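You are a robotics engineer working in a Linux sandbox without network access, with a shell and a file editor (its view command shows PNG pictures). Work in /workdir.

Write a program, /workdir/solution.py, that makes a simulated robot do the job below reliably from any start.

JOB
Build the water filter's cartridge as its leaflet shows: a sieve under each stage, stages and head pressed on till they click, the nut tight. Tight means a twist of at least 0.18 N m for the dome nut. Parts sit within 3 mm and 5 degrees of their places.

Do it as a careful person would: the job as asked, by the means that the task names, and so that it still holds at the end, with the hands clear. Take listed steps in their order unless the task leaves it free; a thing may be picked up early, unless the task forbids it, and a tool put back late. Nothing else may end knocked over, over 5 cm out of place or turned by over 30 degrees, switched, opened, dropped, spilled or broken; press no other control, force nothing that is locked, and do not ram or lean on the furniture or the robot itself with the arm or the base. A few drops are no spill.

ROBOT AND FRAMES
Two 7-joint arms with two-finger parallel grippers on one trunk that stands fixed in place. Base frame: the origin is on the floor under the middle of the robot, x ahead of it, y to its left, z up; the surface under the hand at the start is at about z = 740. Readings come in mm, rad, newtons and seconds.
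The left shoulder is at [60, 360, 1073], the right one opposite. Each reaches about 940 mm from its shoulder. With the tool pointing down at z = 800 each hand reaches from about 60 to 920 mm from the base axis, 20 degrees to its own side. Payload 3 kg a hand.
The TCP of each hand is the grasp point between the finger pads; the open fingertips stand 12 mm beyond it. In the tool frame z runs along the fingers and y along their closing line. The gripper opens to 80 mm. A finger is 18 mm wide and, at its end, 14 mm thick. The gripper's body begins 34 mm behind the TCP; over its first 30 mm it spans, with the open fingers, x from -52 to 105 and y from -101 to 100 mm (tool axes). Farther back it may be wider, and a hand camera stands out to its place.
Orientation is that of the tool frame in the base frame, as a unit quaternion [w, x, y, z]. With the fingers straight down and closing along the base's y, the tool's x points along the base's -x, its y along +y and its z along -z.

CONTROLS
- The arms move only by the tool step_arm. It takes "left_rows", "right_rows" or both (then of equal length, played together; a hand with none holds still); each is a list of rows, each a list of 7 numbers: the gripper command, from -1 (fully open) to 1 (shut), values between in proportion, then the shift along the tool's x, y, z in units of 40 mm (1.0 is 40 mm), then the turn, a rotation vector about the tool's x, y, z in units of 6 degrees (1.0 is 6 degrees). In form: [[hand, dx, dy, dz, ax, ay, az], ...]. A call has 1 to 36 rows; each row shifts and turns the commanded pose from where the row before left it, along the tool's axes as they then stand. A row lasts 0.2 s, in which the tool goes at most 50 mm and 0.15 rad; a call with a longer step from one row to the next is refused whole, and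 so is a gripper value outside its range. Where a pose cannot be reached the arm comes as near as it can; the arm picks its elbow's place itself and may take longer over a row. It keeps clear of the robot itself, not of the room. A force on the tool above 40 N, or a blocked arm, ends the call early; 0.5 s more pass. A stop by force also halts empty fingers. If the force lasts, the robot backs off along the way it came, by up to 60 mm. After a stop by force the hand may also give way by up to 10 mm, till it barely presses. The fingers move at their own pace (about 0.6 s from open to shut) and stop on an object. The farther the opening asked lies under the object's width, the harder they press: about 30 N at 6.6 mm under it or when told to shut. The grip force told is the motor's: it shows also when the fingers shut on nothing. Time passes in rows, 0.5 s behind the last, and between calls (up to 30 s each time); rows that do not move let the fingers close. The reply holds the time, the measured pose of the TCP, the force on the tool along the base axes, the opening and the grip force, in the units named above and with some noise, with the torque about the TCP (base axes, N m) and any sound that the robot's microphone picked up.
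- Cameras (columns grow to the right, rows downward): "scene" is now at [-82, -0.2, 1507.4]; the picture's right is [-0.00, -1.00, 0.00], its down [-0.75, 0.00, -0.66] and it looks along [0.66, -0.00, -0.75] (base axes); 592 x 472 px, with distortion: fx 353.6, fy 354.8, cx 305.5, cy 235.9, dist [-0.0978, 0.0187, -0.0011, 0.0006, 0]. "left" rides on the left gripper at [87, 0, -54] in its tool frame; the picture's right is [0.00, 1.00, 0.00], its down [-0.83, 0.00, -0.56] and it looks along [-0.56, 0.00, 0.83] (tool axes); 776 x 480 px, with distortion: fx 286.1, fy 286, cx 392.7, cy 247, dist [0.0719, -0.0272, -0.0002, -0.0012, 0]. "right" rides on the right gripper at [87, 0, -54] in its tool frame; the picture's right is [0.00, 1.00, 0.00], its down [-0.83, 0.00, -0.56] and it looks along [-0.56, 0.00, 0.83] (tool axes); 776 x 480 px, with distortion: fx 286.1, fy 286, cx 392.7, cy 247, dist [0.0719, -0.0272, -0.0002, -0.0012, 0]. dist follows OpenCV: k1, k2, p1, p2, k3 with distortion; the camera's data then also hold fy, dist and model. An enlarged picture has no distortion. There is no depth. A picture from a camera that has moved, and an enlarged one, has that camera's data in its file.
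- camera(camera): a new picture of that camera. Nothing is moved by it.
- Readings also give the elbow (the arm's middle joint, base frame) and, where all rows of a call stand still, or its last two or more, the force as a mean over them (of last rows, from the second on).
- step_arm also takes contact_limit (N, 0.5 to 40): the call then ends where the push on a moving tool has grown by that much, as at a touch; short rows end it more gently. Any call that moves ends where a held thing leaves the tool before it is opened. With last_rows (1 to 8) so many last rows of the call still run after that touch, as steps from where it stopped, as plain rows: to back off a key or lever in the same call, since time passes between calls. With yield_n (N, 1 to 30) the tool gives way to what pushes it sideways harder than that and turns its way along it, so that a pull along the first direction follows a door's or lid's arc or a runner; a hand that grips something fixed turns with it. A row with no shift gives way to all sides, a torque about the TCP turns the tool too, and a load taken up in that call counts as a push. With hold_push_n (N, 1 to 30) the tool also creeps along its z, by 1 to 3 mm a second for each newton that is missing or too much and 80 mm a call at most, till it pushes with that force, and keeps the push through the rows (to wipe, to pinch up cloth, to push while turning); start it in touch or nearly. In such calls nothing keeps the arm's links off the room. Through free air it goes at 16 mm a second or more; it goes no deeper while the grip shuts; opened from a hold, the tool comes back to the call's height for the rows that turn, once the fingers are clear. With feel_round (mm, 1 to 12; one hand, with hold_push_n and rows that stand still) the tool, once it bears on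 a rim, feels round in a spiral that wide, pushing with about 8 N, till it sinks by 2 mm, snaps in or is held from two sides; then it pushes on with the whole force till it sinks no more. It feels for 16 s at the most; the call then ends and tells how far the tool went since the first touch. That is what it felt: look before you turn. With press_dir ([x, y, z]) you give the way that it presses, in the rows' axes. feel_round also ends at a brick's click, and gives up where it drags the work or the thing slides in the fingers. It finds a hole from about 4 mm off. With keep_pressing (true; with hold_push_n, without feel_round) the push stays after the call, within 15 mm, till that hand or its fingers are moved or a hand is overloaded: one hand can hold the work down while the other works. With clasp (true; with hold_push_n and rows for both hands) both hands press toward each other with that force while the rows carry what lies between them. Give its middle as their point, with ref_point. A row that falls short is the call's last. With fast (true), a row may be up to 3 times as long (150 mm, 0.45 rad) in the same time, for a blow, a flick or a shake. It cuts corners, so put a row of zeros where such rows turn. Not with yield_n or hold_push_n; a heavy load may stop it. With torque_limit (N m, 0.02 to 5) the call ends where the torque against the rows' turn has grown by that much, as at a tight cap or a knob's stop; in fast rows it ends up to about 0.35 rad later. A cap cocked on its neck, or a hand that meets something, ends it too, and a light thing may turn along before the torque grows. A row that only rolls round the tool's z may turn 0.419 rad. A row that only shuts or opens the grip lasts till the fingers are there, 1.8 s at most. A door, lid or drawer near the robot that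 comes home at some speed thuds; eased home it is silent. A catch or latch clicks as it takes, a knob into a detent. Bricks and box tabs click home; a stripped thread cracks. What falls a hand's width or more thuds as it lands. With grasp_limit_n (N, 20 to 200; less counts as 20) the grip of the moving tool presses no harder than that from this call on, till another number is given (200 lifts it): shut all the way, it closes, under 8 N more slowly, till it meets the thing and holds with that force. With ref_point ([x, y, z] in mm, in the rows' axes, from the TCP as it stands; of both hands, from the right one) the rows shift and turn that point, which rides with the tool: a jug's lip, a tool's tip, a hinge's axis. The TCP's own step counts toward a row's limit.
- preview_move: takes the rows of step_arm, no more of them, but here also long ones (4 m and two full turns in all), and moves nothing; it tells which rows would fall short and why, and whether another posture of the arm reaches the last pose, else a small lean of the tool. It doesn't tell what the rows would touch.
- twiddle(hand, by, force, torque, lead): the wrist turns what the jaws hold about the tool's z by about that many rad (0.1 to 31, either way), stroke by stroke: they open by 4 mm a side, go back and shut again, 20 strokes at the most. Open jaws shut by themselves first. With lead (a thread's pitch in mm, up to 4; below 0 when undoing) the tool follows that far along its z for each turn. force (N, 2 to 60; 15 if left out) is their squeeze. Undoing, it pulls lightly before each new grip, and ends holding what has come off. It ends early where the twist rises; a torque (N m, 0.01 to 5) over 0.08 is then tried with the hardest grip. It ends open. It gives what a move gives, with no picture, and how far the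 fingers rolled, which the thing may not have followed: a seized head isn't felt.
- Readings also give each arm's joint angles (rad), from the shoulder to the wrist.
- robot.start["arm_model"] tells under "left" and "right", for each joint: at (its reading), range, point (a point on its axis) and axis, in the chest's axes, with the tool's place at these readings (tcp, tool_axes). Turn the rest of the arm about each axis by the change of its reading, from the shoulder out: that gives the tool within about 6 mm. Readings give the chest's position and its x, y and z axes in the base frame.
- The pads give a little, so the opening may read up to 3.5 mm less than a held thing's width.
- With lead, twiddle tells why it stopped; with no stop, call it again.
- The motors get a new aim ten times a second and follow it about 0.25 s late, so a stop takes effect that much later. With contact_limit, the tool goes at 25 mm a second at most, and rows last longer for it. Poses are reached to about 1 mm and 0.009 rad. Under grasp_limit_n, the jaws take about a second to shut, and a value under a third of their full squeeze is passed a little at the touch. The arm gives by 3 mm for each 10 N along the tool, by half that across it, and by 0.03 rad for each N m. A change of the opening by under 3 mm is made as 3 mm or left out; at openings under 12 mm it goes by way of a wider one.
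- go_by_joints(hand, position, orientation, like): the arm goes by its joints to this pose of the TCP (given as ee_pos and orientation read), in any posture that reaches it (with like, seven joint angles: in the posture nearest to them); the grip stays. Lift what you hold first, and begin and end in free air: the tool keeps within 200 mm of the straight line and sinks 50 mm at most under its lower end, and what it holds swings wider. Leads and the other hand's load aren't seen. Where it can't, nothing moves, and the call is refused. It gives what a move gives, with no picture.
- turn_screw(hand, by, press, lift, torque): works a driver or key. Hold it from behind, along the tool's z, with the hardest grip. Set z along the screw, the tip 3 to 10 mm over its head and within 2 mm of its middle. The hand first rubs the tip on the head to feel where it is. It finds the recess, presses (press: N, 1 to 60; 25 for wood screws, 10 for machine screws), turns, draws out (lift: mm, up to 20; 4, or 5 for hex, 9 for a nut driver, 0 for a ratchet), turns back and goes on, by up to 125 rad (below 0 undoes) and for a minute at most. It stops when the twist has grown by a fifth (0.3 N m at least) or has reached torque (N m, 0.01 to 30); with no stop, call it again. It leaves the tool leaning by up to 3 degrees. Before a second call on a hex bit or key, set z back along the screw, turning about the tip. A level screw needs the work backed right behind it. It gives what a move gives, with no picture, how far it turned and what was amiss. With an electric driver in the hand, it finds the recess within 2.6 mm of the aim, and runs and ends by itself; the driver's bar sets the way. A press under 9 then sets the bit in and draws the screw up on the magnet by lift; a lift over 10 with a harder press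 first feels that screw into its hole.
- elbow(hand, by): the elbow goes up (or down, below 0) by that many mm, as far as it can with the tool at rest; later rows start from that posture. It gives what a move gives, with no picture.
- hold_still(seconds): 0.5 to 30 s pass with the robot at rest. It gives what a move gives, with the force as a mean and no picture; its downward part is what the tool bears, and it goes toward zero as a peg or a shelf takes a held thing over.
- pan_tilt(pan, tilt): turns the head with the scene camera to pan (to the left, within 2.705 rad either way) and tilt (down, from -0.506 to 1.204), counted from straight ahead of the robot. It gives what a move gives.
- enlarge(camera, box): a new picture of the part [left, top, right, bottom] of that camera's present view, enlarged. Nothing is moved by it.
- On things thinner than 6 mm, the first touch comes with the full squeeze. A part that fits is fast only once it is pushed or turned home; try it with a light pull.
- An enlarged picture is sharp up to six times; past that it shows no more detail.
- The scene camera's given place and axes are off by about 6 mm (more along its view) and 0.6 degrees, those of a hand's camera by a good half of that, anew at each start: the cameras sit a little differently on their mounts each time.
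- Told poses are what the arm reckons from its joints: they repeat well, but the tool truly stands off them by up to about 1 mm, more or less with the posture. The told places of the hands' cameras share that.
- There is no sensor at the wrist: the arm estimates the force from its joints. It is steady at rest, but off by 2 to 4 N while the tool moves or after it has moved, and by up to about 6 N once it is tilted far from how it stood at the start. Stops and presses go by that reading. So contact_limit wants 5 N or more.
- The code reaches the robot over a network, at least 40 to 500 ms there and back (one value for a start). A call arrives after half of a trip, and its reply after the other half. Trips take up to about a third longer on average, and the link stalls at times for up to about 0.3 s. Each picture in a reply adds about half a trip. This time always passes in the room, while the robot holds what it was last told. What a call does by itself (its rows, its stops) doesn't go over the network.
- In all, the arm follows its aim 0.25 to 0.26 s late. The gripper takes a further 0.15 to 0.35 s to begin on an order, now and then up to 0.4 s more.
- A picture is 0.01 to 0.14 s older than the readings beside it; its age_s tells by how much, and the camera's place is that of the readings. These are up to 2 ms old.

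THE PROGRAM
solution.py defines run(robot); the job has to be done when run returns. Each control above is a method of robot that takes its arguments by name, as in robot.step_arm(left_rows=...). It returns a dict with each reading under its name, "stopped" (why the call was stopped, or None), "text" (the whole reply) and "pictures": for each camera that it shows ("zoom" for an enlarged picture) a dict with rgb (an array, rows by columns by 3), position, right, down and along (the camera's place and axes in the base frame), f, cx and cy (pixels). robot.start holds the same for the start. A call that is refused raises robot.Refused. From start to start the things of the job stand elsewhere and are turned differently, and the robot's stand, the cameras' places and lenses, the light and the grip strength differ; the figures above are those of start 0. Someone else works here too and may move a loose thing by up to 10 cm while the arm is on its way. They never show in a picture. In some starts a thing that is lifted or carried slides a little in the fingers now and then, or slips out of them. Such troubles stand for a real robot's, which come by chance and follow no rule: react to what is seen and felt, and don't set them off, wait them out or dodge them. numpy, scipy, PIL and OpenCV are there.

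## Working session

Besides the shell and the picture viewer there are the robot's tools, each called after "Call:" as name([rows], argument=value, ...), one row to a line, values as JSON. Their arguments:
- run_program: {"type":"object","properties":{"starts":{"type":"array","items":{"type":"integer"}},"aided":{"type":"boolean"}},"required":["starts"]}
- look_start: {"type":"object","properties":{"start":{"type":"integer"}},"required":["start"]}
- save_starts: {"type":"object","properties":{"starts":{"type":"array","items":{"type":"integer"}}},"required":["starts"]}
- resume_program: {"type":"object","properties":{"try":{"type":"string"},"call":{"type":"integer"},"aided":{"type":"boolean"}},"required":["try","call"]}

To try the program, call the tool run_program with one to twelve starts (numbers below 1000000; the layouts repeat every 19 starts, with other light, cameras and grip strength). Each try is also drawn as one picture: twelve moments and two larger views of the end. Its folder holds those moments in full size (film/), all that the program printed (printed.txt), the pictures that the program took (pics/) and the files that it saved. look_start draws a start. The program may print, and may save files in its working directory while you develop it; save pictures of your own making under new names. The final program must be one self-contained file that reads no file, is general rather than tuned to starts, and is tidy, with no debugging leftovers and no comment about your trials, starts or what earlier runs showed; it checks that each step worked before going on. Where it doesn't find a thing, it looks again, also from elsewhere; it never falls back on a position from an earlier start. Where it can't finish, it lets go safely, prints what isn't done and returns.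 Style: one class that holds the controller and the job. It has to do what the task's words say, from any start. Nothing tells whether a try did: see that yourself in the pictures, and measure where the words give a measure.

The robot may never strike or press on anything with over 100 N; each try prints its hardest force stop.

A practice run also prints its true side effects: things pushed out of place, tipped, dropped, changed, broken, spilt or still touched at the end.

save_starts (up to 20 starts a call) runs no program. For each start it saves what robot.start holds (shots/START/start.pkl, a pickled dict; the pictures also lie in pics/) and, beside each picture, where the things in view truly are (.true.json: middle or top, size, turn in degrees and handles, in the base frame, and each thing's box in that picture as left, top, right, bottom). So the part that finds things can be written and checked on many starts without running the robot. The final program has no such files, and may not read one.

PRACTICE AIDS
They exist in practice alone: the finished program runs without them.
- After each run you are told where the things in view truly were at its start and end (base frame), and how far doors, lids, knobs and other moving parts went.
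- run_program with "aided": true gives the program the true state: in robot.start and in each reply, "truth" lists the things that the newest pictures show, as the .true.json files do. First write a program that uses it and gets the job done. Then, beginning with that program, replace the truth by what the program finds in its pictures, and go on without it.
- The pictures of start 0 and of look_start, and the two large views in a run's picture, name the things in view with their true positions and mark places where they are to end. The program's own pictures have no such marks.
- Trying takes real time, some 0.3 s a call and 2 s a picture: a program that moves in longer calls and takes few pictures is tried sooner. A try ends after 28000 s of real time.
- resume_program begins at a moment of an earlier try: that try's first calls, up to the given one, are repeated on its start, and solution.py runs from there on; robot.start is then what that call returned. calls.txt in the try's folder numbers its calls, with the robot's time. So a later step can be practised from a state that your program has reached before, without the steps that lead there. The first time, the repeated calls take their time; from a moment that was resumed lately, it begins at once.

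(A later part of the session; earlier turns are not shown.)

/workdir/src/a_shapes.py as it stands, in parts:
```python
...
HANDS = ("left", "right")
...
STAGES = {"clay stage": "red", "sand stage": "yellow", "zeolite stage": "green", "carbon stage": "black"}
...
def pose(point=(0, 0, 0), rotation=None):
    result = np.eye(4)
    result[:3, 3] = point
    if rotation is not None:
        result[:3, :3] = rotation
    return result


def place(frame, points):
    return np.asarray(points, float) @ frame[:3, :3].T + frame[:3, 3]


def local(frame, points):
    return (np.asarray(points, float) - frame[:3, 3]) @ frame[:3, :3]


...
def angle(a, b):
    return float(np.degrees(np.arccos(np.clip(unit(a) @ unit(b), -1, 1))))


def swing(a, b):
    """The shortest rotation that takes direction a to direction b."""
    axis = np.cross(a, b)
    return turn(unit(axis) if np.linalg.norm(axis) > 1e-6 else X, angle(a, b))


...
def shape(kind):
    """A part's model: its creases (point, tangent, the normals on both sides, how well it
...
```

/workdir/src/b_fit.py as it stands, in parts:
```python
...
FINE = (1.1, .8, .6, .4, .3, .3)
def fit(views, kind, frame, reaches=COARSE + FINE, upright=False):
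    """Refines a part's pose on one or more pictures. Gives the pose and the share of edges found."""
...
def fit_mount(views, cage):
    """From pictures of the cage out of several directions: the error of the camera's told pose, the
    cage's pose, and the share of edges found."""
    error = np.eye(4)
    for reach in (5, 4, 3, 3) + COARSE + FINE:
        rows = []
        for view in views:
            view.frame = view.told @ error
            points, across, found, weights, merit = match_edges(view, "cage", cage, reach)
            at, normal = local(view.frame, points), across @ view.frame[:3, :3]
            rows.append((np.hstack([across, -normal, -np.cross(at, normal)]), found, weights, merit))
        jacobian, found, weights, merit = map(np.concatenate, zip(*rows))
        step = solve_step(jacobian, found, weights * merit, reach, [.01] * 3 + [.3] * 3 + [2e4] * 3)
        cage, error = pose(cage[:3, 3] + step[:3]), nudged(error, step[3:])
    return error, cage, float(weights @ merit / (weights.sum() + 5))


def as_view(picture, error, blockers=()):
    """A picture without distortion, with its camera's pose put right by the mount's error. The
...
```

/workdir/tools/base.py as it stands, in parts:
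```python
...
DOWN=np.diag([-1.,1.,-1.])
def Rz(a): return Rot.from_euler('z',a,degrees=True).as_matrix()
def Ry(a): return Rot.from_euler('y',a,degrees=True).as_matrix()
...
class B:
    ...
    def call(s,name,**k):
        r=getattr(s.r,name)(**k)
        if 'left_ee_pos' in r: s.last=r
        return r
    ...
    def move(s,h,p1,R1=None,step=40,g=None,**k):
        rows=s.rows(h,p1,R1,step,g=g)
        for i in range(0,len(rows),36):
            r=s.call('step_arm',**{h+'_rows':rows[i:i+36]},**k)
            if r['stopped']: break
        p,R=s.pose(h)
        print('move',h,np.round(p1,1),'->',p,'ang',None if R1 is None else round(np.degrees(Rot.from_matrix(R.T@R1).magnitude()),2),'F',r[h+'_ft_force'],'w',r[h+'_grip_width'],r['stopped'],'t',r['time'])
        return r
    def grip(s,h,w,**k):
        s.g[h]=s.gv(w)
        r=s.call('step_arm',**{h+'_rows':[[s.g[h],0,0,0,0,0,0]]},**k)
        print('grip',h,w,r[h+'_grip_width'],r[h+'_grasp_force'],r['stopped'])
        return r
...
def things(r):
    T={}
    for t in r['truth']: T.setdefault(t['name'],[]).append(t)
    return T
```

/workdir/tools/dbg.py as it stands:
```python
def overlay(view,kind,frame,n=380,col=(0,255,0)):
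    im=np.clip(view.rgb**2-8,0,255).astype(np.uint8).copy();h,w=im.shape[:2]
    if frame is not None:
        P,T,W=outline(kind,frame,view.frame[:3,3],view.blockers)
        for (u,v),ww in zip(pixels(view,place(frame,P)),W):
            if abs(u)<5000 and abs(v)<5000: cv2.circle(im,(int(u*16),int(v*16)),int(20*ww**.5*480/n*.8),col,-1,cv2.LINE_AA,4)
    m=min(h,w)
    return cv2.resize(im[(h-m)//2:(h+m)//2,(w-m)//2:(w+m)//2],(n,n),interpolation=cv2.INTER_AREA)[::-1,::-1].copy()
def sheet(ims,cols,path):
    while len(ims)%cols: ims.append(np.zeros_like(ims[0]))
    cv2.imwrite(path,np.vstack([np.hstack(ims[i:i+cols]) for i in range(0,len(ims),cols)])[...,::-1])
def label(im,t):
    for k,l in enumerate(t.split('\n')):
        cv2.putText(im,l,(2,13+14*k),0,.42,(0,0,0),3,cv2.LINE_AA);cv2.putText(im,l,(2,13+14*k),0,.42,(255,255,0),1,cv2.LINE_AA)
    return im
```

View /workdir/view/a.png

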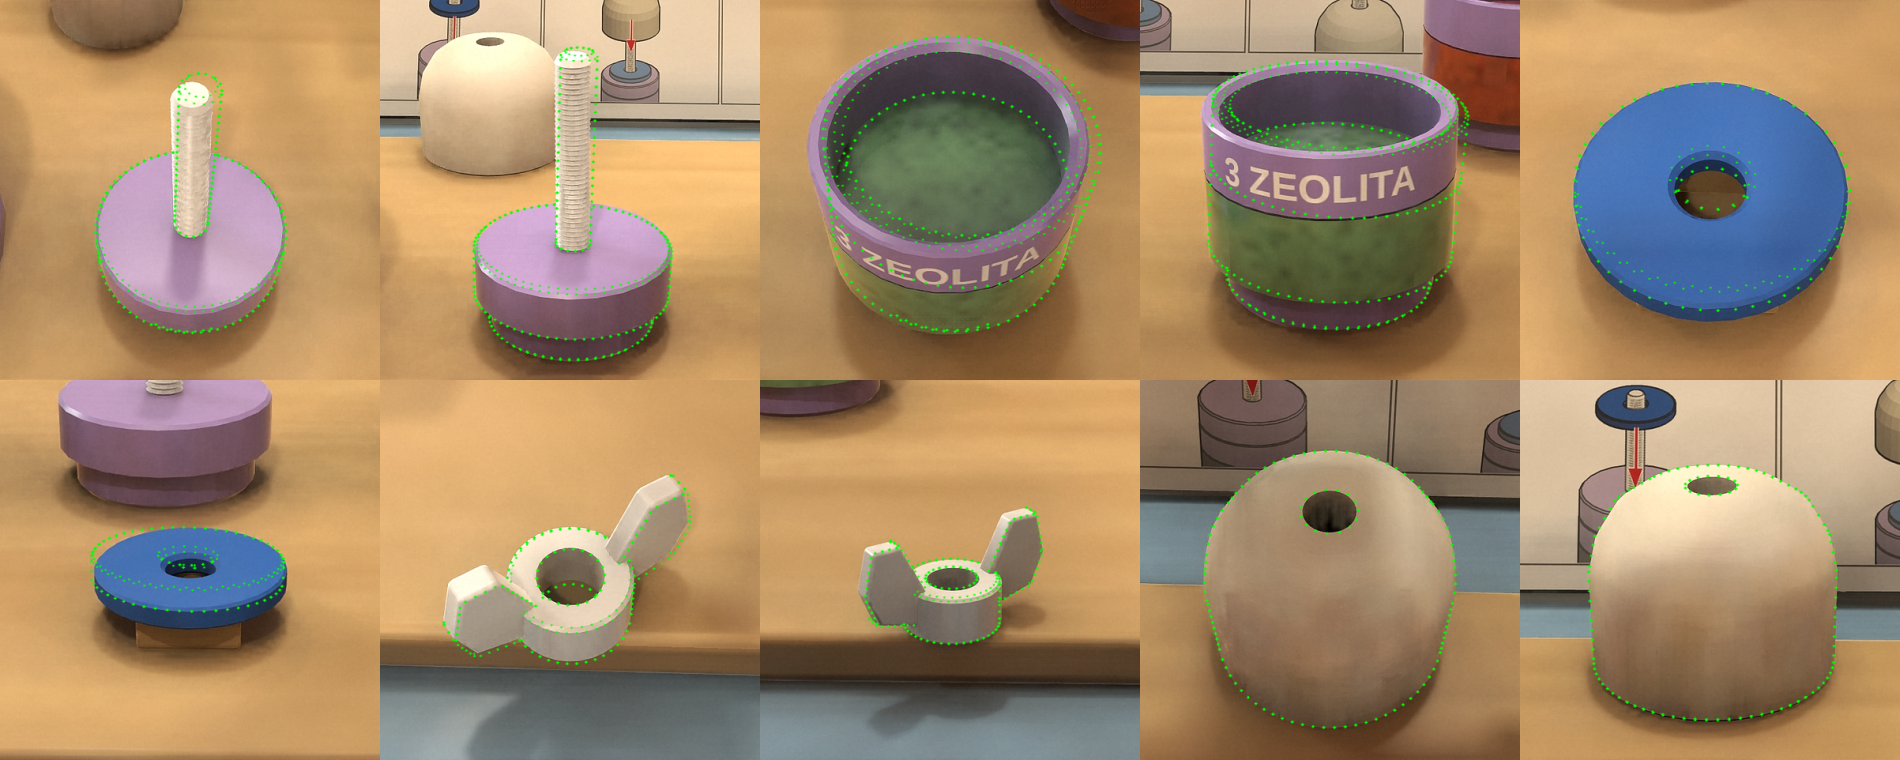

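```bash
cd /workdir; cat > tools/xp.py <<'E'
import io,contextlib,sys
LOG=open('log.txt','w')
def log(*a): print(*a,file=LOG,flush=True)
class P(B):
    def __init__(s,robot):
        super().__init__(robot); s.err={h:np.eye(4) for h in HANDS}; s.ims=[]
    def mv(s,*a,**k):
        with contextlib.redirect_stdout(LOG): return s.move(*a,**k)
    def gr(s,*a,**k):
        with contextlib.redirect_stdout(LOG): return s.grip(*a,**k)
    def T(s,h): p,R=s.pose(h); return pose(p,R)
    def calib(s,h,c,sgn):
        V=[]
        for yaw,tilt,d in [(0,0,200),(-70,15,230),(70,15,230),(0,28,280)]:
            with contextlib.redirect_stdout(LOG): s.view(h,c+[0,0,55],Rz(yaw)@Ry(tilt)@DOWN,d)
            V.append(as_view(s.zoom(h,c+[0,0,55],70),np.eye(4)))
        s.err[h],s.cage,q=fit_mount(V,pose(c)); log('calib',h,s.err[h][:3,3],s.cage[:3,3],q)
        s.mv(h,[400,sgn*450,1000],DOWN)
    def see(s,h,kind,F,tag=''):
        v=as_view(s.zoom(h,place(F,shape(kind).middle),max(shape(kind).radius+12,shape(kind).height*.6)),s.err[h])
        rng=np.random.default_rng(0)
        best=max([fit([v],kind,F,FINE)]+[fit([v],kind,F@pose(rng.normal(0,1,3))) for _ in range(6)],key=lambda x:x[1])
        F=best[0]; log('see',kind,tag,F[:3,3].round(2),'tilt',round(angle(F[:3,2],Z),2),'q',round(best[1],2),'in tool',local(s.T(h),F[:3,3]).round(2))
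        s.ims.append(label(overlay(v,kind,F,280),f'{kind} {tag} {best[1]:.2f}'))
        return F
    def pick(s,h,kind,p,gz,yaw=0,pyaw=0,w=80):
        R=Rz(yaw)@DOWN; F=pose(p,Rz(pyaw))
        s.mv(h,[p[0],p[1],s.pose(h)[0][2]],R,g=w); s.mv(h,p+[0,0,gz+55],R)
        F=s.see(h,kind,F,'lying'); g=F[:3,3]+[0,0,gz]; g[2]=p[2]+gz
        s.mv(h,g+[0,0,20],R); s.mv(h,g,R,step=10); s.gr(h,0)
        H=np.linalg.inv(s.T(h))@F
        s.mv(h,g+[0,0,70],R); F=s.see(h,kind,s.T(h)@H,'lifted'); return np.linalg.inv(s.T(h))@F
    def over(s,h,kind,H,z):
        top=max(z+110,930); p=s.pose(h)[0]; c=s.cage[:3,3]
        s.mv(h,[p[0],p[1],top]); s.mv(h,[c[0],c[1],top],DOWN)
        s.mv(h,np.array([c[0],c[1],z+3])-DOWN@H[:3,3],DOWN)
        F=s.see(h,kind,s.T(h)@H,'over'); H=np.linalg.inv(s.T(h))@F
        R=swing(F[:3,2],Z)@s.T(h)[:3,:3] if kind in('head',) else DOWN
        s.mv(h,np.array([c[0],c[1],z+2])-R@H[:3,3],R)
        return H
    def down(s,h,H,d,n=1,**k):
        for i in range(n):
            r=s.call('step_arm',**{h+'_rows':[[s.g[h],0,0,d/40/max(1,int(d/2)),0,0,0]]*max(1,int(d/2))+[[s.g[h],0,0,0,0,0,0]]*3},**k)
            log('  down',(s.T(h)@H)[:3,3].round(2),r[h+'_ft_force'],r[h+'_moment'],r[h+'_grip_width'],r['stopped'],[l for l in r['text'].split('\n') if not l.startswith(('left_','right_','chest','head p','time','left j','right j'))])
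            if r['stopped'] or r[h+'_ft_force'][2]>30: break
    def leave(s,h,kind,H,w):
        F=s.T(h)@H; s.gr(h,w); s.mv(h,s.pose(h)[0]+[0,0,50]); return s.see(h,kind,F,'placed')
def run(robot):
    b=P(robot); T=things(robot.start)
    foot=lambda t:np.array(t['centre'][:2]+[t['foot_top_z'][0]],float)
    b.mv('left',[400,450,1000],DOWN); c=foot(T['mineral stone cage'][0])
    b.calib('right',c,-1); b.calib('left',c,1)
    floor=802.
    def away(h): p=b.pose(h)[0]; b.mv(h,[p[0],p[1],max(p[2],950)]); b.mv(h,[420,400 if h=='left' else -400,max(p[2],950)],DOWN)
    try:
      for i,(n,k) in enumerate(zip(['clay bead stage','sand stage','zeolite stage','carbon stage'],STAGES)):
        h='left'; H=b.pick(h,'sieve',foot(T['sieve disc'][i]),14.5,w=30,yaw=90 if i==1 else 0); H=b.over(h,'sieve',H,floor+15)
        b.down(h,H,14); b.down(h,H,1,5 if i==0 else 2); b.leave(h,'sieve',H,18)
        p=foot(T[n][0]); h='left' if p[1]>c[1] else 'right'
        if h!='left': away('left')
        H=b.pick(h,k,p,36); H=b.over(h,k,H,floor+15)
        b.down(h,H,4); b.down(h,H,1.5,12); F=b.leave(h,k,H,80)
        if h!='left': away(h)
        floor+=35.5
      away('left'); h='right'
      H=b.pick(h,'head',foot(T['cartridge head'][0]),55,w=40,yaw=90);H=b.over(h,'head',H,floor+15)
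      b.down(h,H,4); b.down(h,H,1.5,12); F=b.leave(h,'head',H,30); tip=F[2,3]+83
      b.mv(h,[480,-300,1090])
      H=b.pick(h,'seal',foot(T['rubber seal'][0]),9,w=60,yaw=90);H=b.over(h,'seal',H,tip)
      b.down(h,H,3,3,contact_limit=8); b.down(h,H,10,3,contact_limit=8);b.down(h,H,2,8,contact_limit=8); b.leave(h,'seal',H,60)
      b.mv(h,[480,-300,1090])
      H=b.pick(h,'dome',foot(T['ceramic dome'][0]),22,yaw=45);H=b.over(h,'dome',H,tip)
      b.down(h,H,3,3,contact_limit=8); b.down(h,H,10,4,contact_limit=8);b.down(h,H,2,8,contact_limit=8); b.leave(h,'dome',H,80)
      b.mv(h,[480,-300,1090])
      y=T['dome nut'][0]['yaw']
      H=b.pick(h,'nut',foot(T['dome nut'][0]),12.5,w=40,yaw=y-180,pyaw=y);H=b.over(h,'nut',H,tip)
      b.down(h,H,1,7)
      log('NUT ON')
    finally:
      sheet(b.ims,8,'sheet.png')
E
cat src/a_shapes.py src/b_fit.py tools/dbg.py tools/base.py tools/xp.py > solution.py
```

```text
(no output)
```

Call:
run_program(starts=[6], aided=true)

```text
start 6: the program ran to its end; ended at 457 s after 337 calls; force stops 0; side effects: fc nut is still touched; picture: runs/007_start6/film.png
truly, at the start (base frame, mm): sieve disc middle [635.0, 87.0, 758.0], turned -92.0 degrees; sieve disc middle [634.0, 172.0, 758.0], turned -92.0 degrees; sieve disc middle [507.0, 143.0, 758.0], turned 15.0 degrees; sieve disc middle [531.0, 238.0, 758.0], turned -138.0 degrees; rubber seal middle [545.0, -170.0, 762.0], turned -92.0 degrees; ceramic dome middle [760.0, -131.0, 774.0], turned -159.0 degrees; clay bead stage middle [743.0, -317.0, 775.0], turned 120.0 degrees; sand stage middle [736.0, 75.0, 775.0], turned 69.0 degrees; zeolite stage middle [645.0, -260.0, 775.0], turned -95.0 degrees; carbon stage middle [738.0, 274.0,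 775.0], turned -27.0 degrees; cartridge head middle [631.0, -163.0, 793.0], turned -92.0 degrees; dome nut middle [491.0, -306.0, 762.0], turned 121.0 degrees; mineral stone cage middle [635.0, -38.0, 784.0], turned -92.0 degrees; filter parts board middle [635.0, -38.0, 750.0], turned -92.0 degrees; filter cartridge leaflet middle [900.0, -274.0, 873.0], turned -92.0 degrees; syrup stand leaflet middle [918.0, 176.0, 873.0], turned -92.0 degrees
truly, at the end (base frame, mm): sieve disc middle [636.0, -38.0, 808.0], turned -92.0 degrees; sieve disc middle [636.0, -38.0, 845.0], turned 179.0 degrees; sieve disc middle [636.0, -37.0, 880.0], turned 19.0 degrees; sieve disc middle [637.0, -39.0, 915.0], turned -137.0 degrees; rubber seal middle [569.0, -91.0, 754.0], turned 166.0 degrees; ceramic dome middle [760.0, -131.0, 774.0], turned -159.0 degrees; clay bead stage middle [636.0, -38.0, 830.0], turned 120.0 degrees; sand stage middle [635.0, -38.0, 865.0], turned 68.0 degrees; zeolite stage middle [635.0, -38.0, 900.0], turned -94.0 degrees; carbon stage middle [635.0, -38.0, 935.0], turned -25.0 degrees; cartridge head middle [635.0, -38.0, 989.0], turned -179.0 degrees; dome nut middle [635.0, -38.0, 1040.0], turned 180.0 degrees; mineral stone cage middle [635.0, -39.0, 784.0], turned -93.0 degrees; filter parts board middle [636.0, -38.0, 750.0], turned -92.0 degrees; syrup stand leaflet middle [918.0, 176.0, 873.0], turned -92.0 degrees; filter cartridge leaflet middle [900.0, -274.0, 873.0], turned -92.0 degrees
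```

```bash
cd /workdir; grep -v '^move' runs/007_start6/log.txt | cut -c1-170 | awk 'NR<=75'
```

```text
calib right [-0.60225217 -0.25202358  3.22781346] [634.72321278 -37.72029129 749.93308422] 0.8438562426856074
calib left [-0.73654146 -3.92145687  0.86166232] [635.68317832 -38.46596053 752.76320323] 0.8319953800768697
see sieve lying [636.39  87.09 752.19] tilt 0.2 q 0.89 in tool [ 0.29  0.89 69.91]
grip left 0 10.7 31.0 None
see sieve lifted [635.79  87.43 820.4 ] tilt 0.25 q 0.71 in tool [ 0.15  0.33 14.1 ]
see sieve over [635.87 -39.06 820.09] tilt 0.51 q 0.74 in tool [-0.1   0.3  14.91]
  down [635.07 -37.81 804.49] [-0.5, -0.4, 1.2] [-0.11, 0.0, -0.02] 10.7 None []
  down [635.07 -37.81 803.29] [-0.8, -0.3, 1.0] [-0.1, 0.0, 0.01] 10.7 None []
  down [635.3  -37.94 802.89] [-0.2, -0.4, 2.4] [-0.17, -0.05, 0.04] 10.7 None []
  down [635.43 -37.77 802.59] [-1.1, 0.5, 4.7] [-0.21, -0.04, 0.04] 10.7 None []
  down [635.63 -37.97 802.49] [-1.3, 0.5, 5.0] [-0.19, -0.05, 0.02] 10.7 None []
  down [635.93 -38.2  802.49] [-1.2, 0.6, 6.5] [-0.24, 0.01, 0.0] 10.7 None []
grip left 18 17.8 0.0 None
see sieve placed [637.55 -37.03 801.61] tilt 2.4 q 0.69 in tool [-2.35  0.68 62.69]
see clay stage lying [ 742.36 -316.22  749.88] tilt 0.16 q 0.9 in tool [1.240e+00 1.000e-02 9.392e+01]
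grip right 0 58.1 31.7 None
see clay stage lifted [ 741.59 -316.85  820.46] tilt 0.77 q 0.89 in tool [ 0.76 -0.18 37.74]
see clay stage over [637.02 -37.27 819.68] tilt 0.08 q 0.87 in tool [ 0.61 -0.07 38.01]
  down [634.74 -39.15 814.49] [-0.2, 0.9, -0.6] [-0.15, -0.1, -0.04] 58.1 None []
  down [634.84 -38.95 813.49] [0.6, 0.2, -0.4] [-0.06, 0.0, 0.0] 58.1 None []
  down [634.44 -38.95 812.89] [-0.4, 0.4, 2.2] [-0.08, 0.06, -0.01] 58.1 None []
  down [634.94 -38.72 812.79] [-1.8, 0.2, 3.6] [-0.07, 0.02, -0.05] 58.1 None []
  down [634.84 -38.85 808.69] [-0.7, 0.1, -0.4] [0.0, -0.1, 0.05] 58.1 None []
  down [634.94 -38.95 807.59] [0.3, 0.7, -0.2] [-0.12, 0.01, 0.05] 58.1 None []
  down [634.94 -38.75 805.79] [-0.2, 0.8, -0.2] [-0.1, -0.04, 0.06] 58.1 None []
  down [635.02 -38.65 805.69] [-0.3, 0.8, 2.5] [-0.09, -0.08, 0.07] 58.1 None []
  down [635.19 -38.45 805.49] [-1.8, 0.2, 6.5] [-0.14, -0.07, 0.06] 58.1 None []
  down [635.27 -38.65 805.38] [-2.0, 1.0, 8.3] [-0.12, -0.07, 0.05] 58.1 None []
  down [635.37 -38.35 805.38] [-3.2, -0.6, 10.5] [-0.16, -0.06, 0.06] 58.1 None []
  down [635.39 -38.45 805.29] [-4.1, -0.2, 13.9] [-0.15, 0.0, 0.07] 58.1 None []
  down [635.29 -38.37 805.39] [-4.9, -0.4, 15.6] [-0.17, 0.05, 0.07] 58.1 None []
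grip right 80 79.9 0.0 None
see clay stage placed [634.14 -38.9  805.7 ] tilt 0.11 q 0.9 in tool [ 1.3   0.36 78.51]
see sieve lying [633.14 172.79 752.22] tilt 0.11 q 0.89 in tool [-0.79  0.36 69.38]
grip left 0 10.7 30.8 None
see sieve lifted [632.63 172.19 820.28] tilt 0.37 q 0.73 in tool [-0.43 -0.03 14.72]
see sieve over [635.17 -39.12 856.41] tilt 0.16 q 0.74 in tool [-0.63  0.04 14.59]
  down [636.07 -38.05 839.71] [-0.3, -0.8, 0.2] [0.04, -0.17, 0.02] 10.7 None []
  down [636.17 -38.18 839.21] [-0.1, -0.8, 1.6] [-0.02, -0.18, 0.06] 10.7 None []
  down [636.27 -38.28 839.21] [-0.2, -0.8, 3.1] [-0.02, -0.19, 0.04] 10.7 None []
grip left 18 18.1 0.0 None
see sieve placed [638.47 -38.69 837.28] tilt 2.95 q 0.63 in tool [-3.61 -1.01 64.61]
see sand stage lying [736.09  75.16 753.45] tilt 0.11 q 0.9 in tool [-0.1   0.79 90.25]
grip left 0 57.4 30.5 None
see sand stage lifted [735.04  75.15 823.52] tilt 0.12 q 0.86 in tool [ 0.8   0.08 34.67]
see sand stage over [635.81 -39.27 855.92] tilt 0.28 q 0.87 in tool [ 0.72  0.07 34.98]
  down [635.99 -38.2  850.62] [0.4, 0.3, 0.6] [-0.05, 0.0, 0.03] 57.4 None []
  down [636.19 -38.2  848.52] [0.1, -0.1, 1.2] [0.0, -0.04, 0.04] 57.4 None []
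  down [636.19 -38.3  847.22] [0.3, -0.1, 1.3] [-0.01, -0.04, 0.05] 57.4 None []
  down [636.09 -38.6  845.42] [0.1, -0.5, 1.5] [0.09, -0.05, 0.11] 57.4 None []
  down [635.69 -38.5  844.52] [0.4, -0.5, 3.7] [0.04, 0.02, 0.14] 57.4 None []
  down [635.79 -38.7  844.42] [0.0, -0.3, 6.1] [0.09, 0.03, 0.11] 57.4 None []
  down [635.89 -38.9  844.42] [-0.4, 0.2, 7.8] [0.09, 0.06, 0.11] 57.4 None []
  down [636.19 -39.33 844.52] [-1.5, 1.0, 11.5] [0.13, 0.11, 0.13] 57.4 None []
  down [636.29 -39.1  844.42] [-2.0, 0.5, 12.9] [0.08, 0.09, 0.13] 57.4 None []
  down [636.26 -39.6  844.22] [-1.7, 1.7, 16.0] [0.09, 0.13, 0.13] 57.4 None []
  down [636.86 -39.57 843.82] [-2.5, 1.6, 17.1] [0.03, 0.09, 0.16] 57.4 None []
  down [636.09 -38.93 843.42] [-3.2, 2.2, 19.1] [0.17, 0.17, 0.12] 57.4 None ['heard: snap']
  down [636.42 -39.16 843.32] [-3.8, 3.4, 21.6] [0.25, 0.26, 0.12] 57.4 None []
grip left 80 79.9 0.1 None
see sand stage placed [635.89 -38.96 843.57] tilt 0.16 q 0.89 in tool [ 0.45 -0.3  73.53]
see sieve lying [508.32 143.12 752.26] tilt 0.12 q 0.88 in tool [-1.54  0.17 69.73]
grip left 0 10.7 31.2 None
see sieve lifted [508.02 143.66 820.89] tilt 0.61 q 0.73 in tool [-0.38  0.26 14.71]
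see sieve over [636.03 -39.37 890.77] tilt 0.26 q 0.73 in tool [-0.15  0.03 14.63]
  down [635.46 -38.34 875.67] [-0.4, 1.6, 1.3] [-0.19, -0.11, 0.09] 10.7 None []
  down [635.46 -38.34 874.57] [-1.0, 1.8, 1.5] [-0.2, -0.17, 0.12] 10.7 None []
  down [635.59 -38.37 874.27] [-0.6, 2.0, 3.0] [-0.25, -0.19, 0.12] 10.7 None []
grip left 18 17.4 0.0 None
see sieve placed [636.24 -38.68 873.34] tilt 0.31 q 0.65 in tool [-1.27 -0.58 64.56]
see zeolite stage lying [ 644.94 -259.72  750.01] tilt 0.23 q 0.9 in tool [ 1.640e+00 -2.000e-02  9.229e+01]
grip right 0 57.7 31.2 None
see zeolite stage lifted [ 644.51 -260.07  821.74] tilt 0.36 q 0.87 in tool [-0.04 -0.5  36.46]
see zeolite stage over [635.48 -38.6  891.17] tilt 0.09 q 0.88 in tool [-0.13  0.   36.03]
  down [635.74 -38.5  886.17] [0.1, -1.2, 0.6] [0.09, -0.09, 0.05] 57.7 None []
```

View /workdir/runs/007_start6/sheet.png

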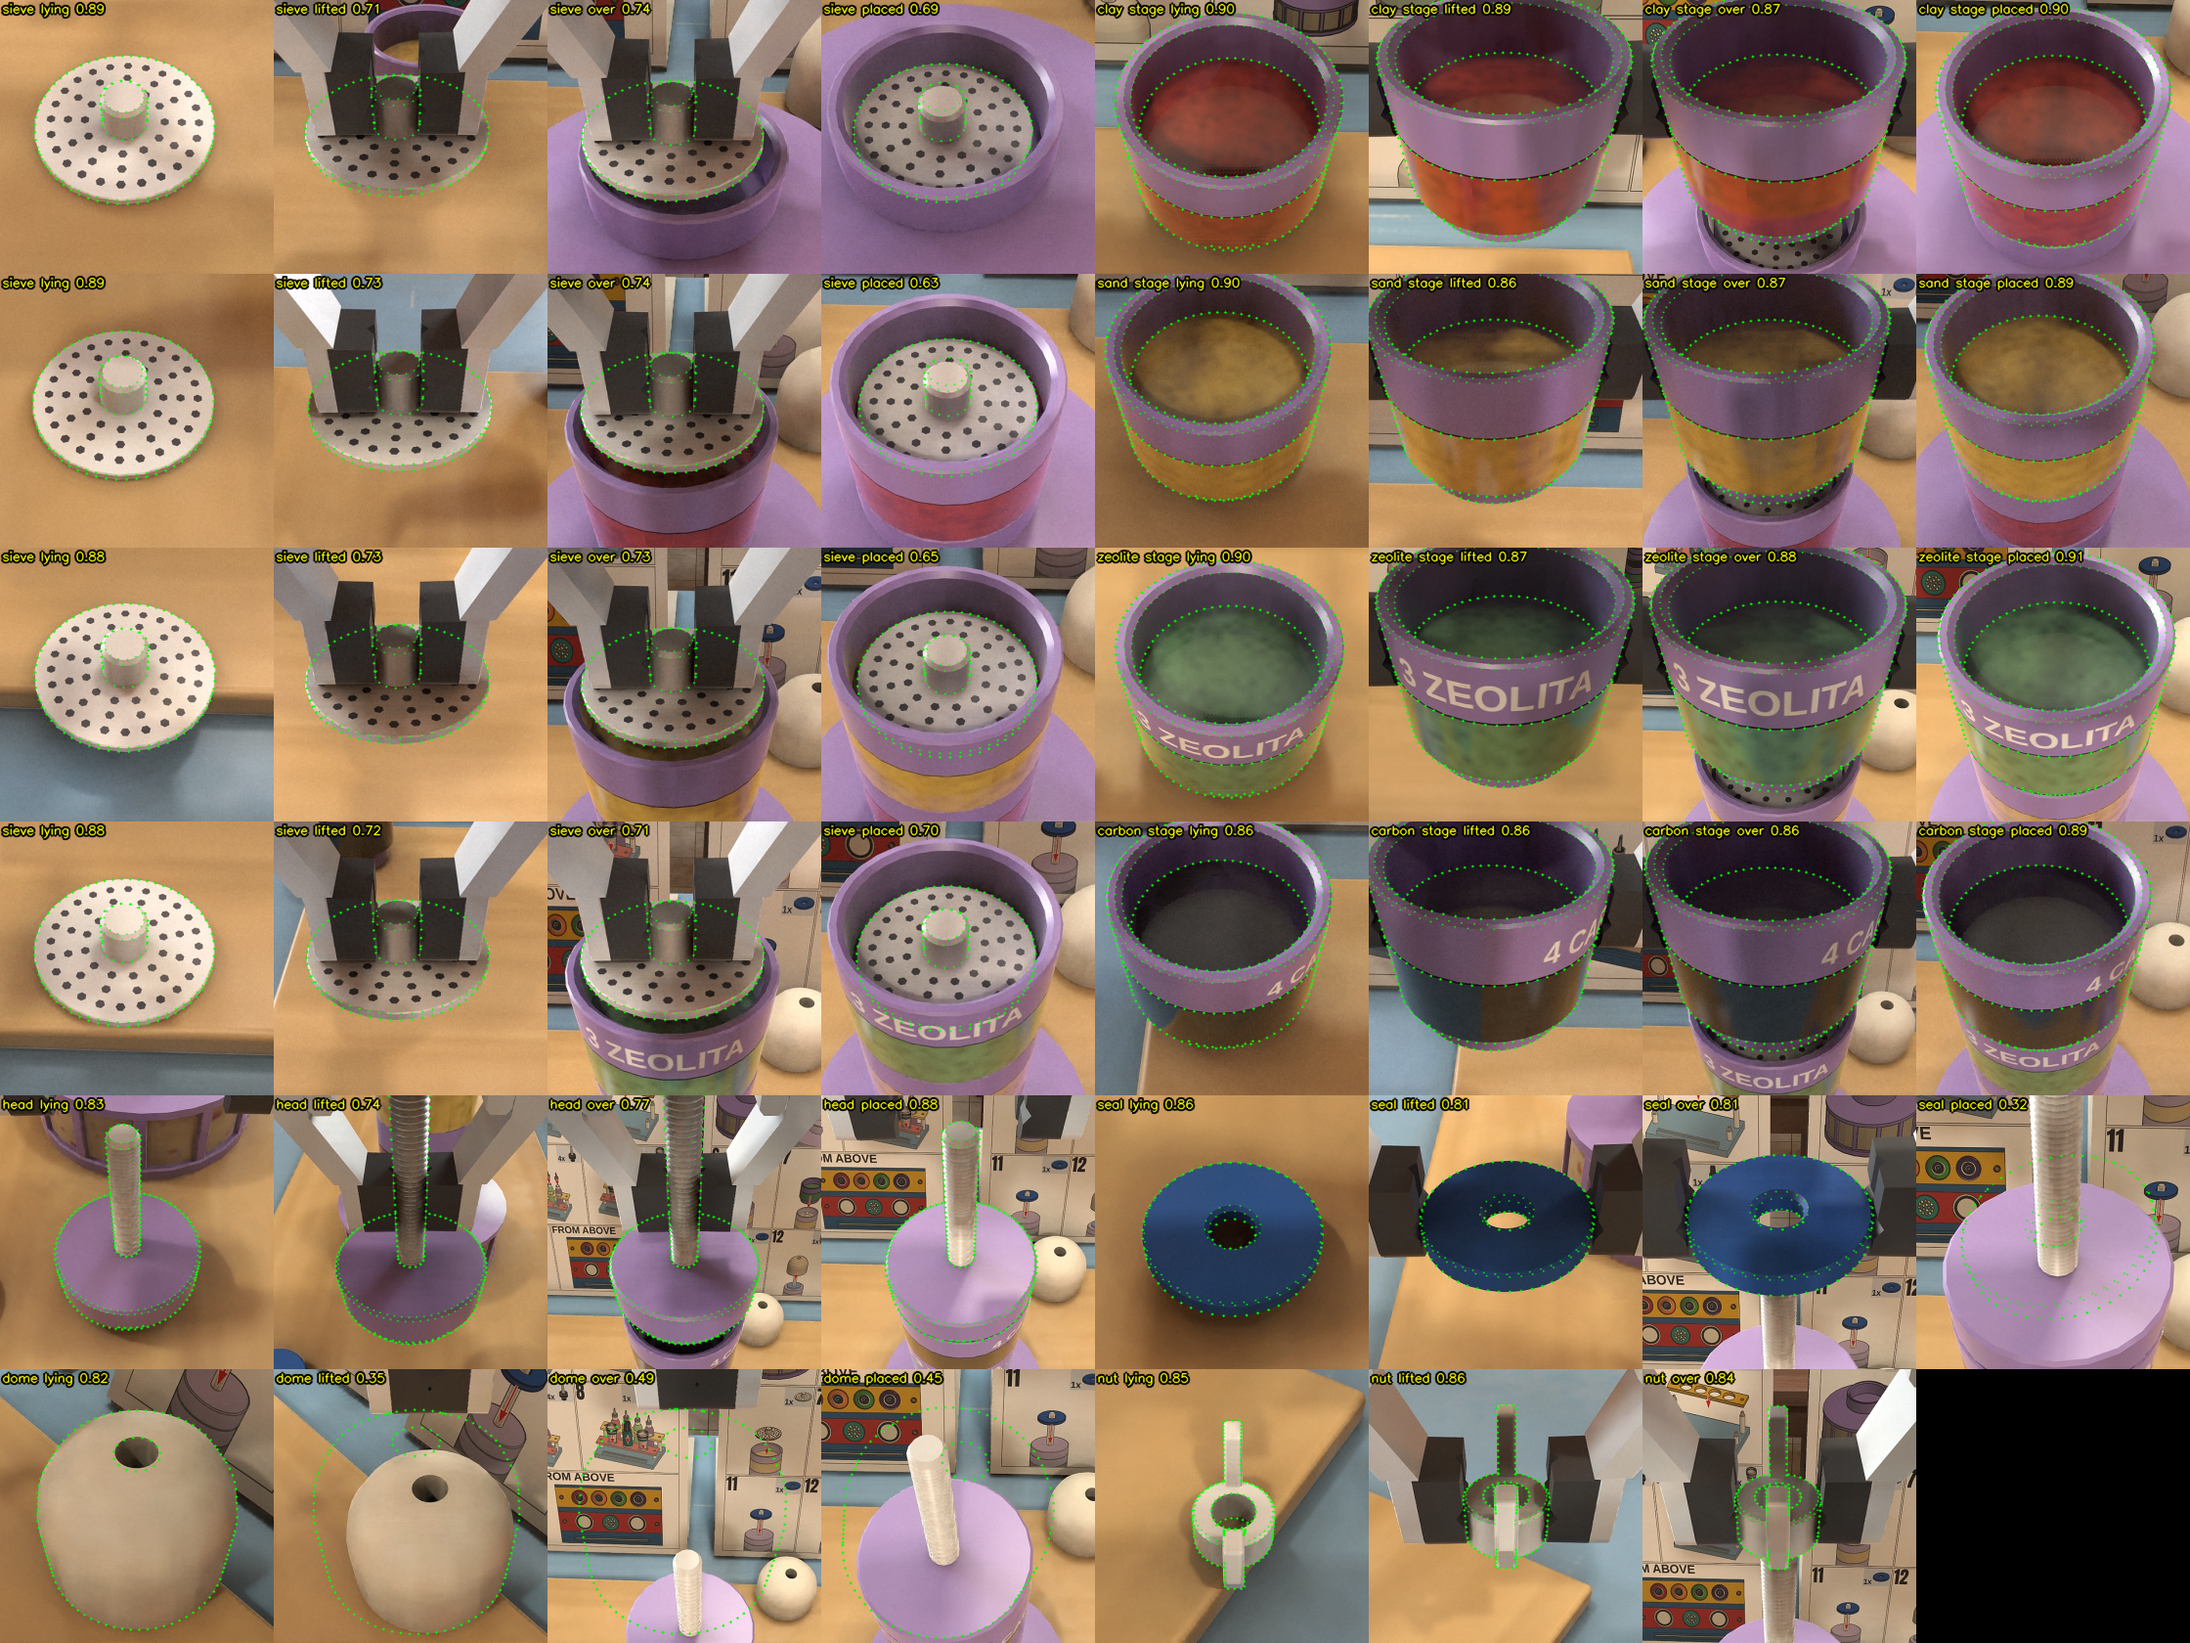

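```bash
cd /workdir; L=runs/007_start6/log.txt; n=$(grep -n 'see zeolite stage over' $L | cut -d: -f1); tail -n +$n $L | grep -v '^move' | awk '/see seal lying/{exit} /snap|placed|over|click/{print prev; print} {prev=$0}' | cut -c1-130; echo ....; n=$(grep -n 'see seal lying' $L | cut -d: -f1); tail -n +$n $L | cut -c1-190 | awk '/see dome lifted/{print;exit}{print}'; tail -12 $L | cut -c1-150
```

```text
see zeolite stage over [635.48 -38.6  891.17] tilt 0.09 q 0.88 in tool [-0.13  0.   36.03]
grip right 80 79.9 0.0 None
see zeolite stage placed [635.78 -38.35 876.74] tilt 0.15 q 0.91 in tool [ 0.72 -0.15 77.26]
see sieve lifted [532.3  238.68 820.76] tilt 0.4 q 0.72 in tool [-0.33  0.28 14.94]
see sieve over [635.92 -38.25 927.32] tilt 0.66 q 0.71 in tool [-0.22  0.18 14.68]
grip left 18 17.8 0.0 None
see sieve placed [635.48 -38.46 909.78] tilt 0.22 q 0.7 in tool [-3.800e-01 -6.000e-02  6.312e+01]
see carbon stage lifted [738.33 275.4  822.45] tilt 1.15 q 0.86 in tool [ 0.2   1.26 34.75]
see carbon stage over [636.67 -38.29 926.16] tilt 1.15 q 0.86 in tool [-0.3   0.77 34.54]
  down [636.34 -39.54 916.25] [0.6, 0.0, 11.8] [-0.13, 0.06, 0.16] 57.7 None []
  down [636.27 -39.44 914.15] [0.0, 0.1, 12.1] [-0.1, 0.19, 0.07] 57.7 None ['heard: snap, snap']
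grip left 80 79.9 0.1 None
see carbon stage placed [635.69 -38.63 913.77] tilt 0.08 q 0.89 in tool [-4.000e-02  1.620e+00  7.462e+01]
see head lifted [ 627.51 -155.04  820.  ] tilt 0.97 q 0.74 in tool [-1.31 -0.37 57.5 ]
see head over [634.89 -39.38 962.44] tilt 0.65 q 0.77 in tool [-1.51 -0.32 57.06]
grip right 30 29.6 0.0 None
see head placed [635.67 -38.48 946.67] tilt 0.07 q 0.88 in tool [-1.17 -1.48 99.52]
....
see seal lying [ 545.11 -169.35  757.61] tilt 0.72 q 0.86 in tool [-0.46  0.88 68.09]
move right [ 545.1 -169.3  789. ] -> [ 544.6 -169.5  789.2] ang 0.08 F [0.5, 1.5, 1.0] w 59.6 None t 347.7
move right [ 545.1 -169.3  769. ] -> [ 545.5 -169.   768.7] ang 0.18 F [0.4, 0.5, 2.8] w 59.6 None t 348.8
grip right 0 37.4 30.6 None
move right [ 545.1 -169.3  839. ] -> [ 544.5 -169.7  838.5] ang 0.3 F [0.3, 1.0, 0.4] w 37.4 None t 351.4
see seal lifted [ 544.6  -163.    822.25] tilt 4.06 q 0.81 in tool [-6.73 -0.15 16.24]
move right [ 544.5 -169.7 1139.7] -> [ 542.4 -170.2 1139.4] ang None F [0.7, 0.3, 0.0] w 37.4 None t 353.8
move right [ 635.7  -38.5 1139.7] -> [ 636.1  -37.8 1139.6] ang 0.66 F [-0.8, 0.0, 0.7] w 37.4 None t 357.3
move right [ 629.   -38.3 1048.9] -> [ 628.6  -37.8 1049.7] ang 0.49 F [0.6, -0.1, 0.8] w 37.4 None t 358.5
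see seal over [ 635.63  -37.85 1033.33] tilt 4.18 q 0.81 in tool [-7.07  0.04 16.36]
move right [ 628.6  -38.5 1048. ] -> [ 628.6  -39.1 1047.3] ang 0.47 F [-0.4, 0.0, 2.0] w 37.4 None t 359.5
  down [ 635.73  -38.73 1028.83] [-0.1, 0.2, 1.3] [-0.01, 0.01, 0.02] 37.4 None []
  down [ 635.73  -38.73 1025.63] [-0.5, 0.5, 1.4] [-0.03, -0.04, 0.05] 37.4 None []
  down [ 635.73  -38.63 1023.73] [0.2, 1.1, 3.1] [-0.1, 0.03, 0.0] 37.4 None []
  down [ 636.63  -37.49 1017.07] [0.6, -0.3, 7.4] [0.01, 0.16, -0.06] 37.4 None []
  down [ 636.13  -38.76 1002.63] [0.3, -0.1, 1.9] [-0.03, 0.11, 0.02] 36.6 None []
  down [636.03 -38.56 992.53] [0.5, 0.4, 0.4] [0.01, 0.16, -0.04] 36.6 None []
  down [636.13 -38.56 990.63] [-0.4, 0.5, 0.7] [-0.02, 0.09, -0.04] 36.6 None []
  down [636.03 -38.66 988.63] [0.0, 0.5, 0.0] [-0.06, 0.11, -0.05] 36.6 None []
  down [636.03 -38.76 986.43] [-1.0, 0.5, 0.9] [-0.08, 0.0, -0.02] 36.6 None []
  down [636.03 -38.66 984.53] [0.0, 0.6, 1.2] [-0.09, 0.1, -0.01] 36.6 None []
  down [636.03 -38.46 983.03] [-0.3, 0.9, 3.2] [-0.13, 0.1, -0.01] 36.6 None []
  down [635.83 -38.46 982.13] [-1.0, 0.9, 4.0] [-0.1, 0.08, -0.01] 36.6 None []
  down [635.87 -38.04 981.94] [-1.3, 0.9, 6.4] [-0.09, 0.08, -0.01] 36.6 None []
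  down [636.4  -37.71 981.66] [-1.4, 0.3, 9.9] [-0.01, 0.11, -0.02] 36.6 None []
grip right 60 59.9 0.2 None
move right [ 628.9  -38.  1048.5] -> [ 628.8  -38.2 1042.6] ang None F [-0.5, 0.5, -0.3] w 59.9 None t 383.8
see seal placed [629.08 -39.09 989.2 ] tilt 10.63 q 0.32 in tool [-0.28 -1.32 53.39]
move right [ 480 -300 1090] -> [ 479.6 -299.2 1091.2] ang None F [0.9, 1.5, 0.1] w 59.9 None t 386.2
move right [ 760.  -131.  1091.2] -> [ 760.7 -131.7 1090.7] ang 0.32 F [-0.1, 1.0, -0.3] w 79.9 None t 388.8
move right [ 760. -131.  829.] -> [ 759.5 -130.9  829.2] ang 0.12 F [0.2, 0.0, 0.0] w 79.9 None t 390.9
see dome lying [ 760.07 -130.68  748.78] tilt 0.58 q 0.82 in tool [-0.7  -0.31 80.42]
move right [ 760.1 -130.7  794. ] -> [ 762.4 -130.5  815.6] ang 0.57 F [-0.6, 0.3, -0.1] w 79.9 stopped in row 1 (right hand): the arm was blocked (forearm on something outside); the command
move right [ 760.1 -130.7  774. ] -> [ 768.6 -131.2  816.2] ang 2.14 F [-0.9, 0.6, -0.5] w 79.9 stopped in row 3 (right hand): the arm was blocked (forearm on something outside); the command
grip right 0 0.0 24.1 None
move right [ 760.1 -130.7  844. ] -> [ 759.2 -131.3  842.2] ang 0.12 F [0.2, -0.4, -1.0] w 0.0 None t 395.6
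see dome lifted [ 748.23 -136.39  775.08] tilt 7.25 q 0.35 in tool [11.3   4.28 67.12]
move right [ 635.7  -38.5 1139.7] -> [ 636.   -38.4 1138.3] ang 0.16 F [-1.3, 0.1, -0.2] w 18.9 None t 445.4
move right [ 635.7  -38.1 1047.4] -> [ 635.4  -38.2 1048.5] ang 0.11 F [-0.9, 0.3, 0.7] w 18.9 None t 446.6
see nut over [ 635.08  -38.25 1033.39] tilt 0.56 q 0.84 in tool [ 0.35 -0.05 15.11]
move right [ 636.   -38.4 1046.8] -> [ 636.4  -38.  1045.7] ang 0.16 F [-0.7, 1.2, 0.7] w 18.9 None t 447.7
  down [ 636.08  -38.18 1029.59] [-0.1, 1.1, 1.2] [-0.12, 0.06, -0.03] 18.9 None ['hardest press of base, trunk or arm so far: 44 N', 'stops so far: 2
  down [ 636.08  -38.18 1029.59] [-0.2, 1.2, 1.2] [-0.12, 0.07, -0.03] 18.9 None ['hardest press of base, trunk or arm so far: 44 N', 'stops so far: 2
  down [ 636.08  -37.88 1028.69] [-0.3, 1.1, 1.6] [-0.09, 0.04, -0.04] 18.9 None ['hardest press of base, trunk or arm so far: 44 N', 'stops so far: 2
  down [ 635.78  -37.98 1026.79] [0.5, 0.2, 0.0] [-0.01, 0.1, -0.02] 18.9 None ['hardest press of base, trunk or arm so far: 44 N', 'stops so far: 2']
  down [ 635.78  -37.98 1026.79] [0.5, 0.2, 2.8] [0.0, 0.09, -0.02] 18.9 None ['hardest press of base, trunk or arm so far: 44 N', 'stops so far: 2']
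  down [ 635.78  -37.88 1026.69] [0.5, 0.2, 4.5] [-0.01, 0.13, -0.02] 18.9 None ['hardest press of base, trunk or arm so far: 44 N', 'stops so far: 2'
  down [ 635.88  -37.78 1026.69] [0.4, 0.1, 6.1] [-0.04, 0.14, -0.02] 18.9 None ['hardest press of base, trunk or arm so far: 44 N', 'stops so far: 2'
NUT ON
```

```bash
cd /workdir; L=runs/007_start6/log.txt; grep -m1 'arm was blocked' $L | cut -c100-600; grep -A12 'see head lying' $L | cut -c1-150; grep -B7 -A2 'see head placed' $L | cut -c1-150; awk '$2>338 && $2<345' runs/007_start6/calls.txt
python3 - <<'E'
import json,glob,pickle
from PIL import Image
for f in ('src/a_shapes.py','src/b_fit.py','tools/dbg.py'): exec(open(f).read().replace("[.01] * 3 + [.3] * 3","[.01,.01,1e6] + [.3] * 3"))
fs=sorted(glob.glob('runs/007_start6/pics/*zoom.png'))[:8]
def load(f):
    d=json.load(open(f[:-4]+'.json'));d['rgb']=np.array(Image.open(f).convert('RGB'));return d
E={}
for h,k in(('right',0),('left',4)):
    e,c,q=fit_mount([as_view(load(f),np.eye(4)) for f in fs[k:k+4]],pose([635,-38,752]));print(e[:3,3],c[:3,3],q);E[h]=e.round(5).tolist()
open('tools/err6.py','w').write('ERR='+repr(E)+'\n')
E
```

```text
pped in row 1 (right hand): the arm was blocked (forearm on something outside); the commanded pose is now the measured one t 392.2
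see head lying [ 627.16 -157.19  749.16] tilt 0.1 q 0.83 in tool [ -6.17   5.03 113.51]
move right [ 627.2 -157.2  827. ] -> [ 627.2 -156.4  826.2] ang 0.4 F [0.0, -0.9, 1.8] w 40.0 None t 305.8
move right [ 627.2 -157.2  807. ] -> [ 627.  -157.9  806.9] ang 0.3 F [0.0, 0.6, -0.3] w 40.0 None t 306.7
grip right 0 9.6 30.8 None
move right [ 627.2 -157.2  877. ] -> [ 626.9 -156.6  877.5] ang 0.47 F [0.6, -0.2, -0.5] w 9.6 None t 308.8
see head lifted [ 627.51 -155.04  820.  ] tilt 0.97 q 0.74 in tool [-1.31 -0.37 57.5 ]
move right [ 626.9 -156.6 1069. ] -> [ 626.9 -156.5 1068.1] ang None F [0.7, -0.2, -1.2] w 9.6 None t 311.5
move right [ 635.7  -38.5 1069. ] -> [ 636.9  -38.3 1069.1] ang 0.34 F [-0.4, 0.5, -0.1] w 9.6 None t 314.9
move right [ 634.4  -38.1 1019.5] -> [ 633.5  -38.6 1019.5] ang 0.58 F [0.4, -1.7, 0.8] w 9.6 None t 315.9
see head over [634.89 -39.38 962.44] tilt 0.65 q 0.77 in tool [-1.51 -0.32 57.06]
move right [ 634.8  -38.1 1018.1] -> [ 634.9  -37.3 1018.3] ang 0.3 F [0.2, -1.2, 0.0] w 9.6 None t 317.2
  down [635.85 -37.8  957.03] [0.1, -0.5, 1.0] [0.04, -0.01, -0.03] 9.6 None []
  down [636.05 -37.9  955.53] [-0.2, -0.2, 0.1] [0.01, -0.05, 0.0] 9.6 None []
  down [636.45 -38.01 946.13] [0.2, 0.2, 4.5] [-0.09, 0.04, -0.05] 9.6 None []
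  down [636.77 -37.7  946.03] [-0.3, 0.0, 8.0] [-0.09, 0.03, -0.05] 9.6 None []
  down [636.97 -37.5  945.93] [-0.4, -0.2, 9.7] [-0.1, 0.04, -0.05] 9.6 None []
  down [636.47 -37.3  946.03] [0.5, 0.0, 11.0] [-0.11, 0.08, -0.06] 9.6 None []
  down [636.87 -37.1  945.93] [0.0, 0.2, 13.7] [-0.13, 0.08, -0.11] 9.6 None []
grip right 30 29.6 0.0 None
move right [ 635.4  -37.2 1053.4] -> [ 635.3  -37.4 1046.2] ang None F [0.3, 0.4, -0.5] w 29.6 None t 338.0
see head placed [635.67 -38.48 946.67] tilt 0.07 q 0.88 in tool [-1.17 -1.48 99.52]
move right [ 480 -300 1090] -> [ 479.3 -300.1 1090.3] ang None F [-0.3, 1.5, 1.0] w 29.6 None t 340.6
move right [ 545.  -170.  1090.3] -> [ 545.  -170.2 1089.6] ang 0.35 F [-0.5, -0.4, -0.2] w 59.6 None t 343.9
253 338.1 s enlarge
254 340.6 s step_arm
255 343.9 s step_arm
[-0.70575328  2.51216182  1.1547329 ] [634.73326838 -37.71669013 751.99995168] 0.7990536238130763
[-0.69775346 -4.93499291  1.69525753] [635.683095   -38.47396193 752.00006126] 0.8222120932480728
```

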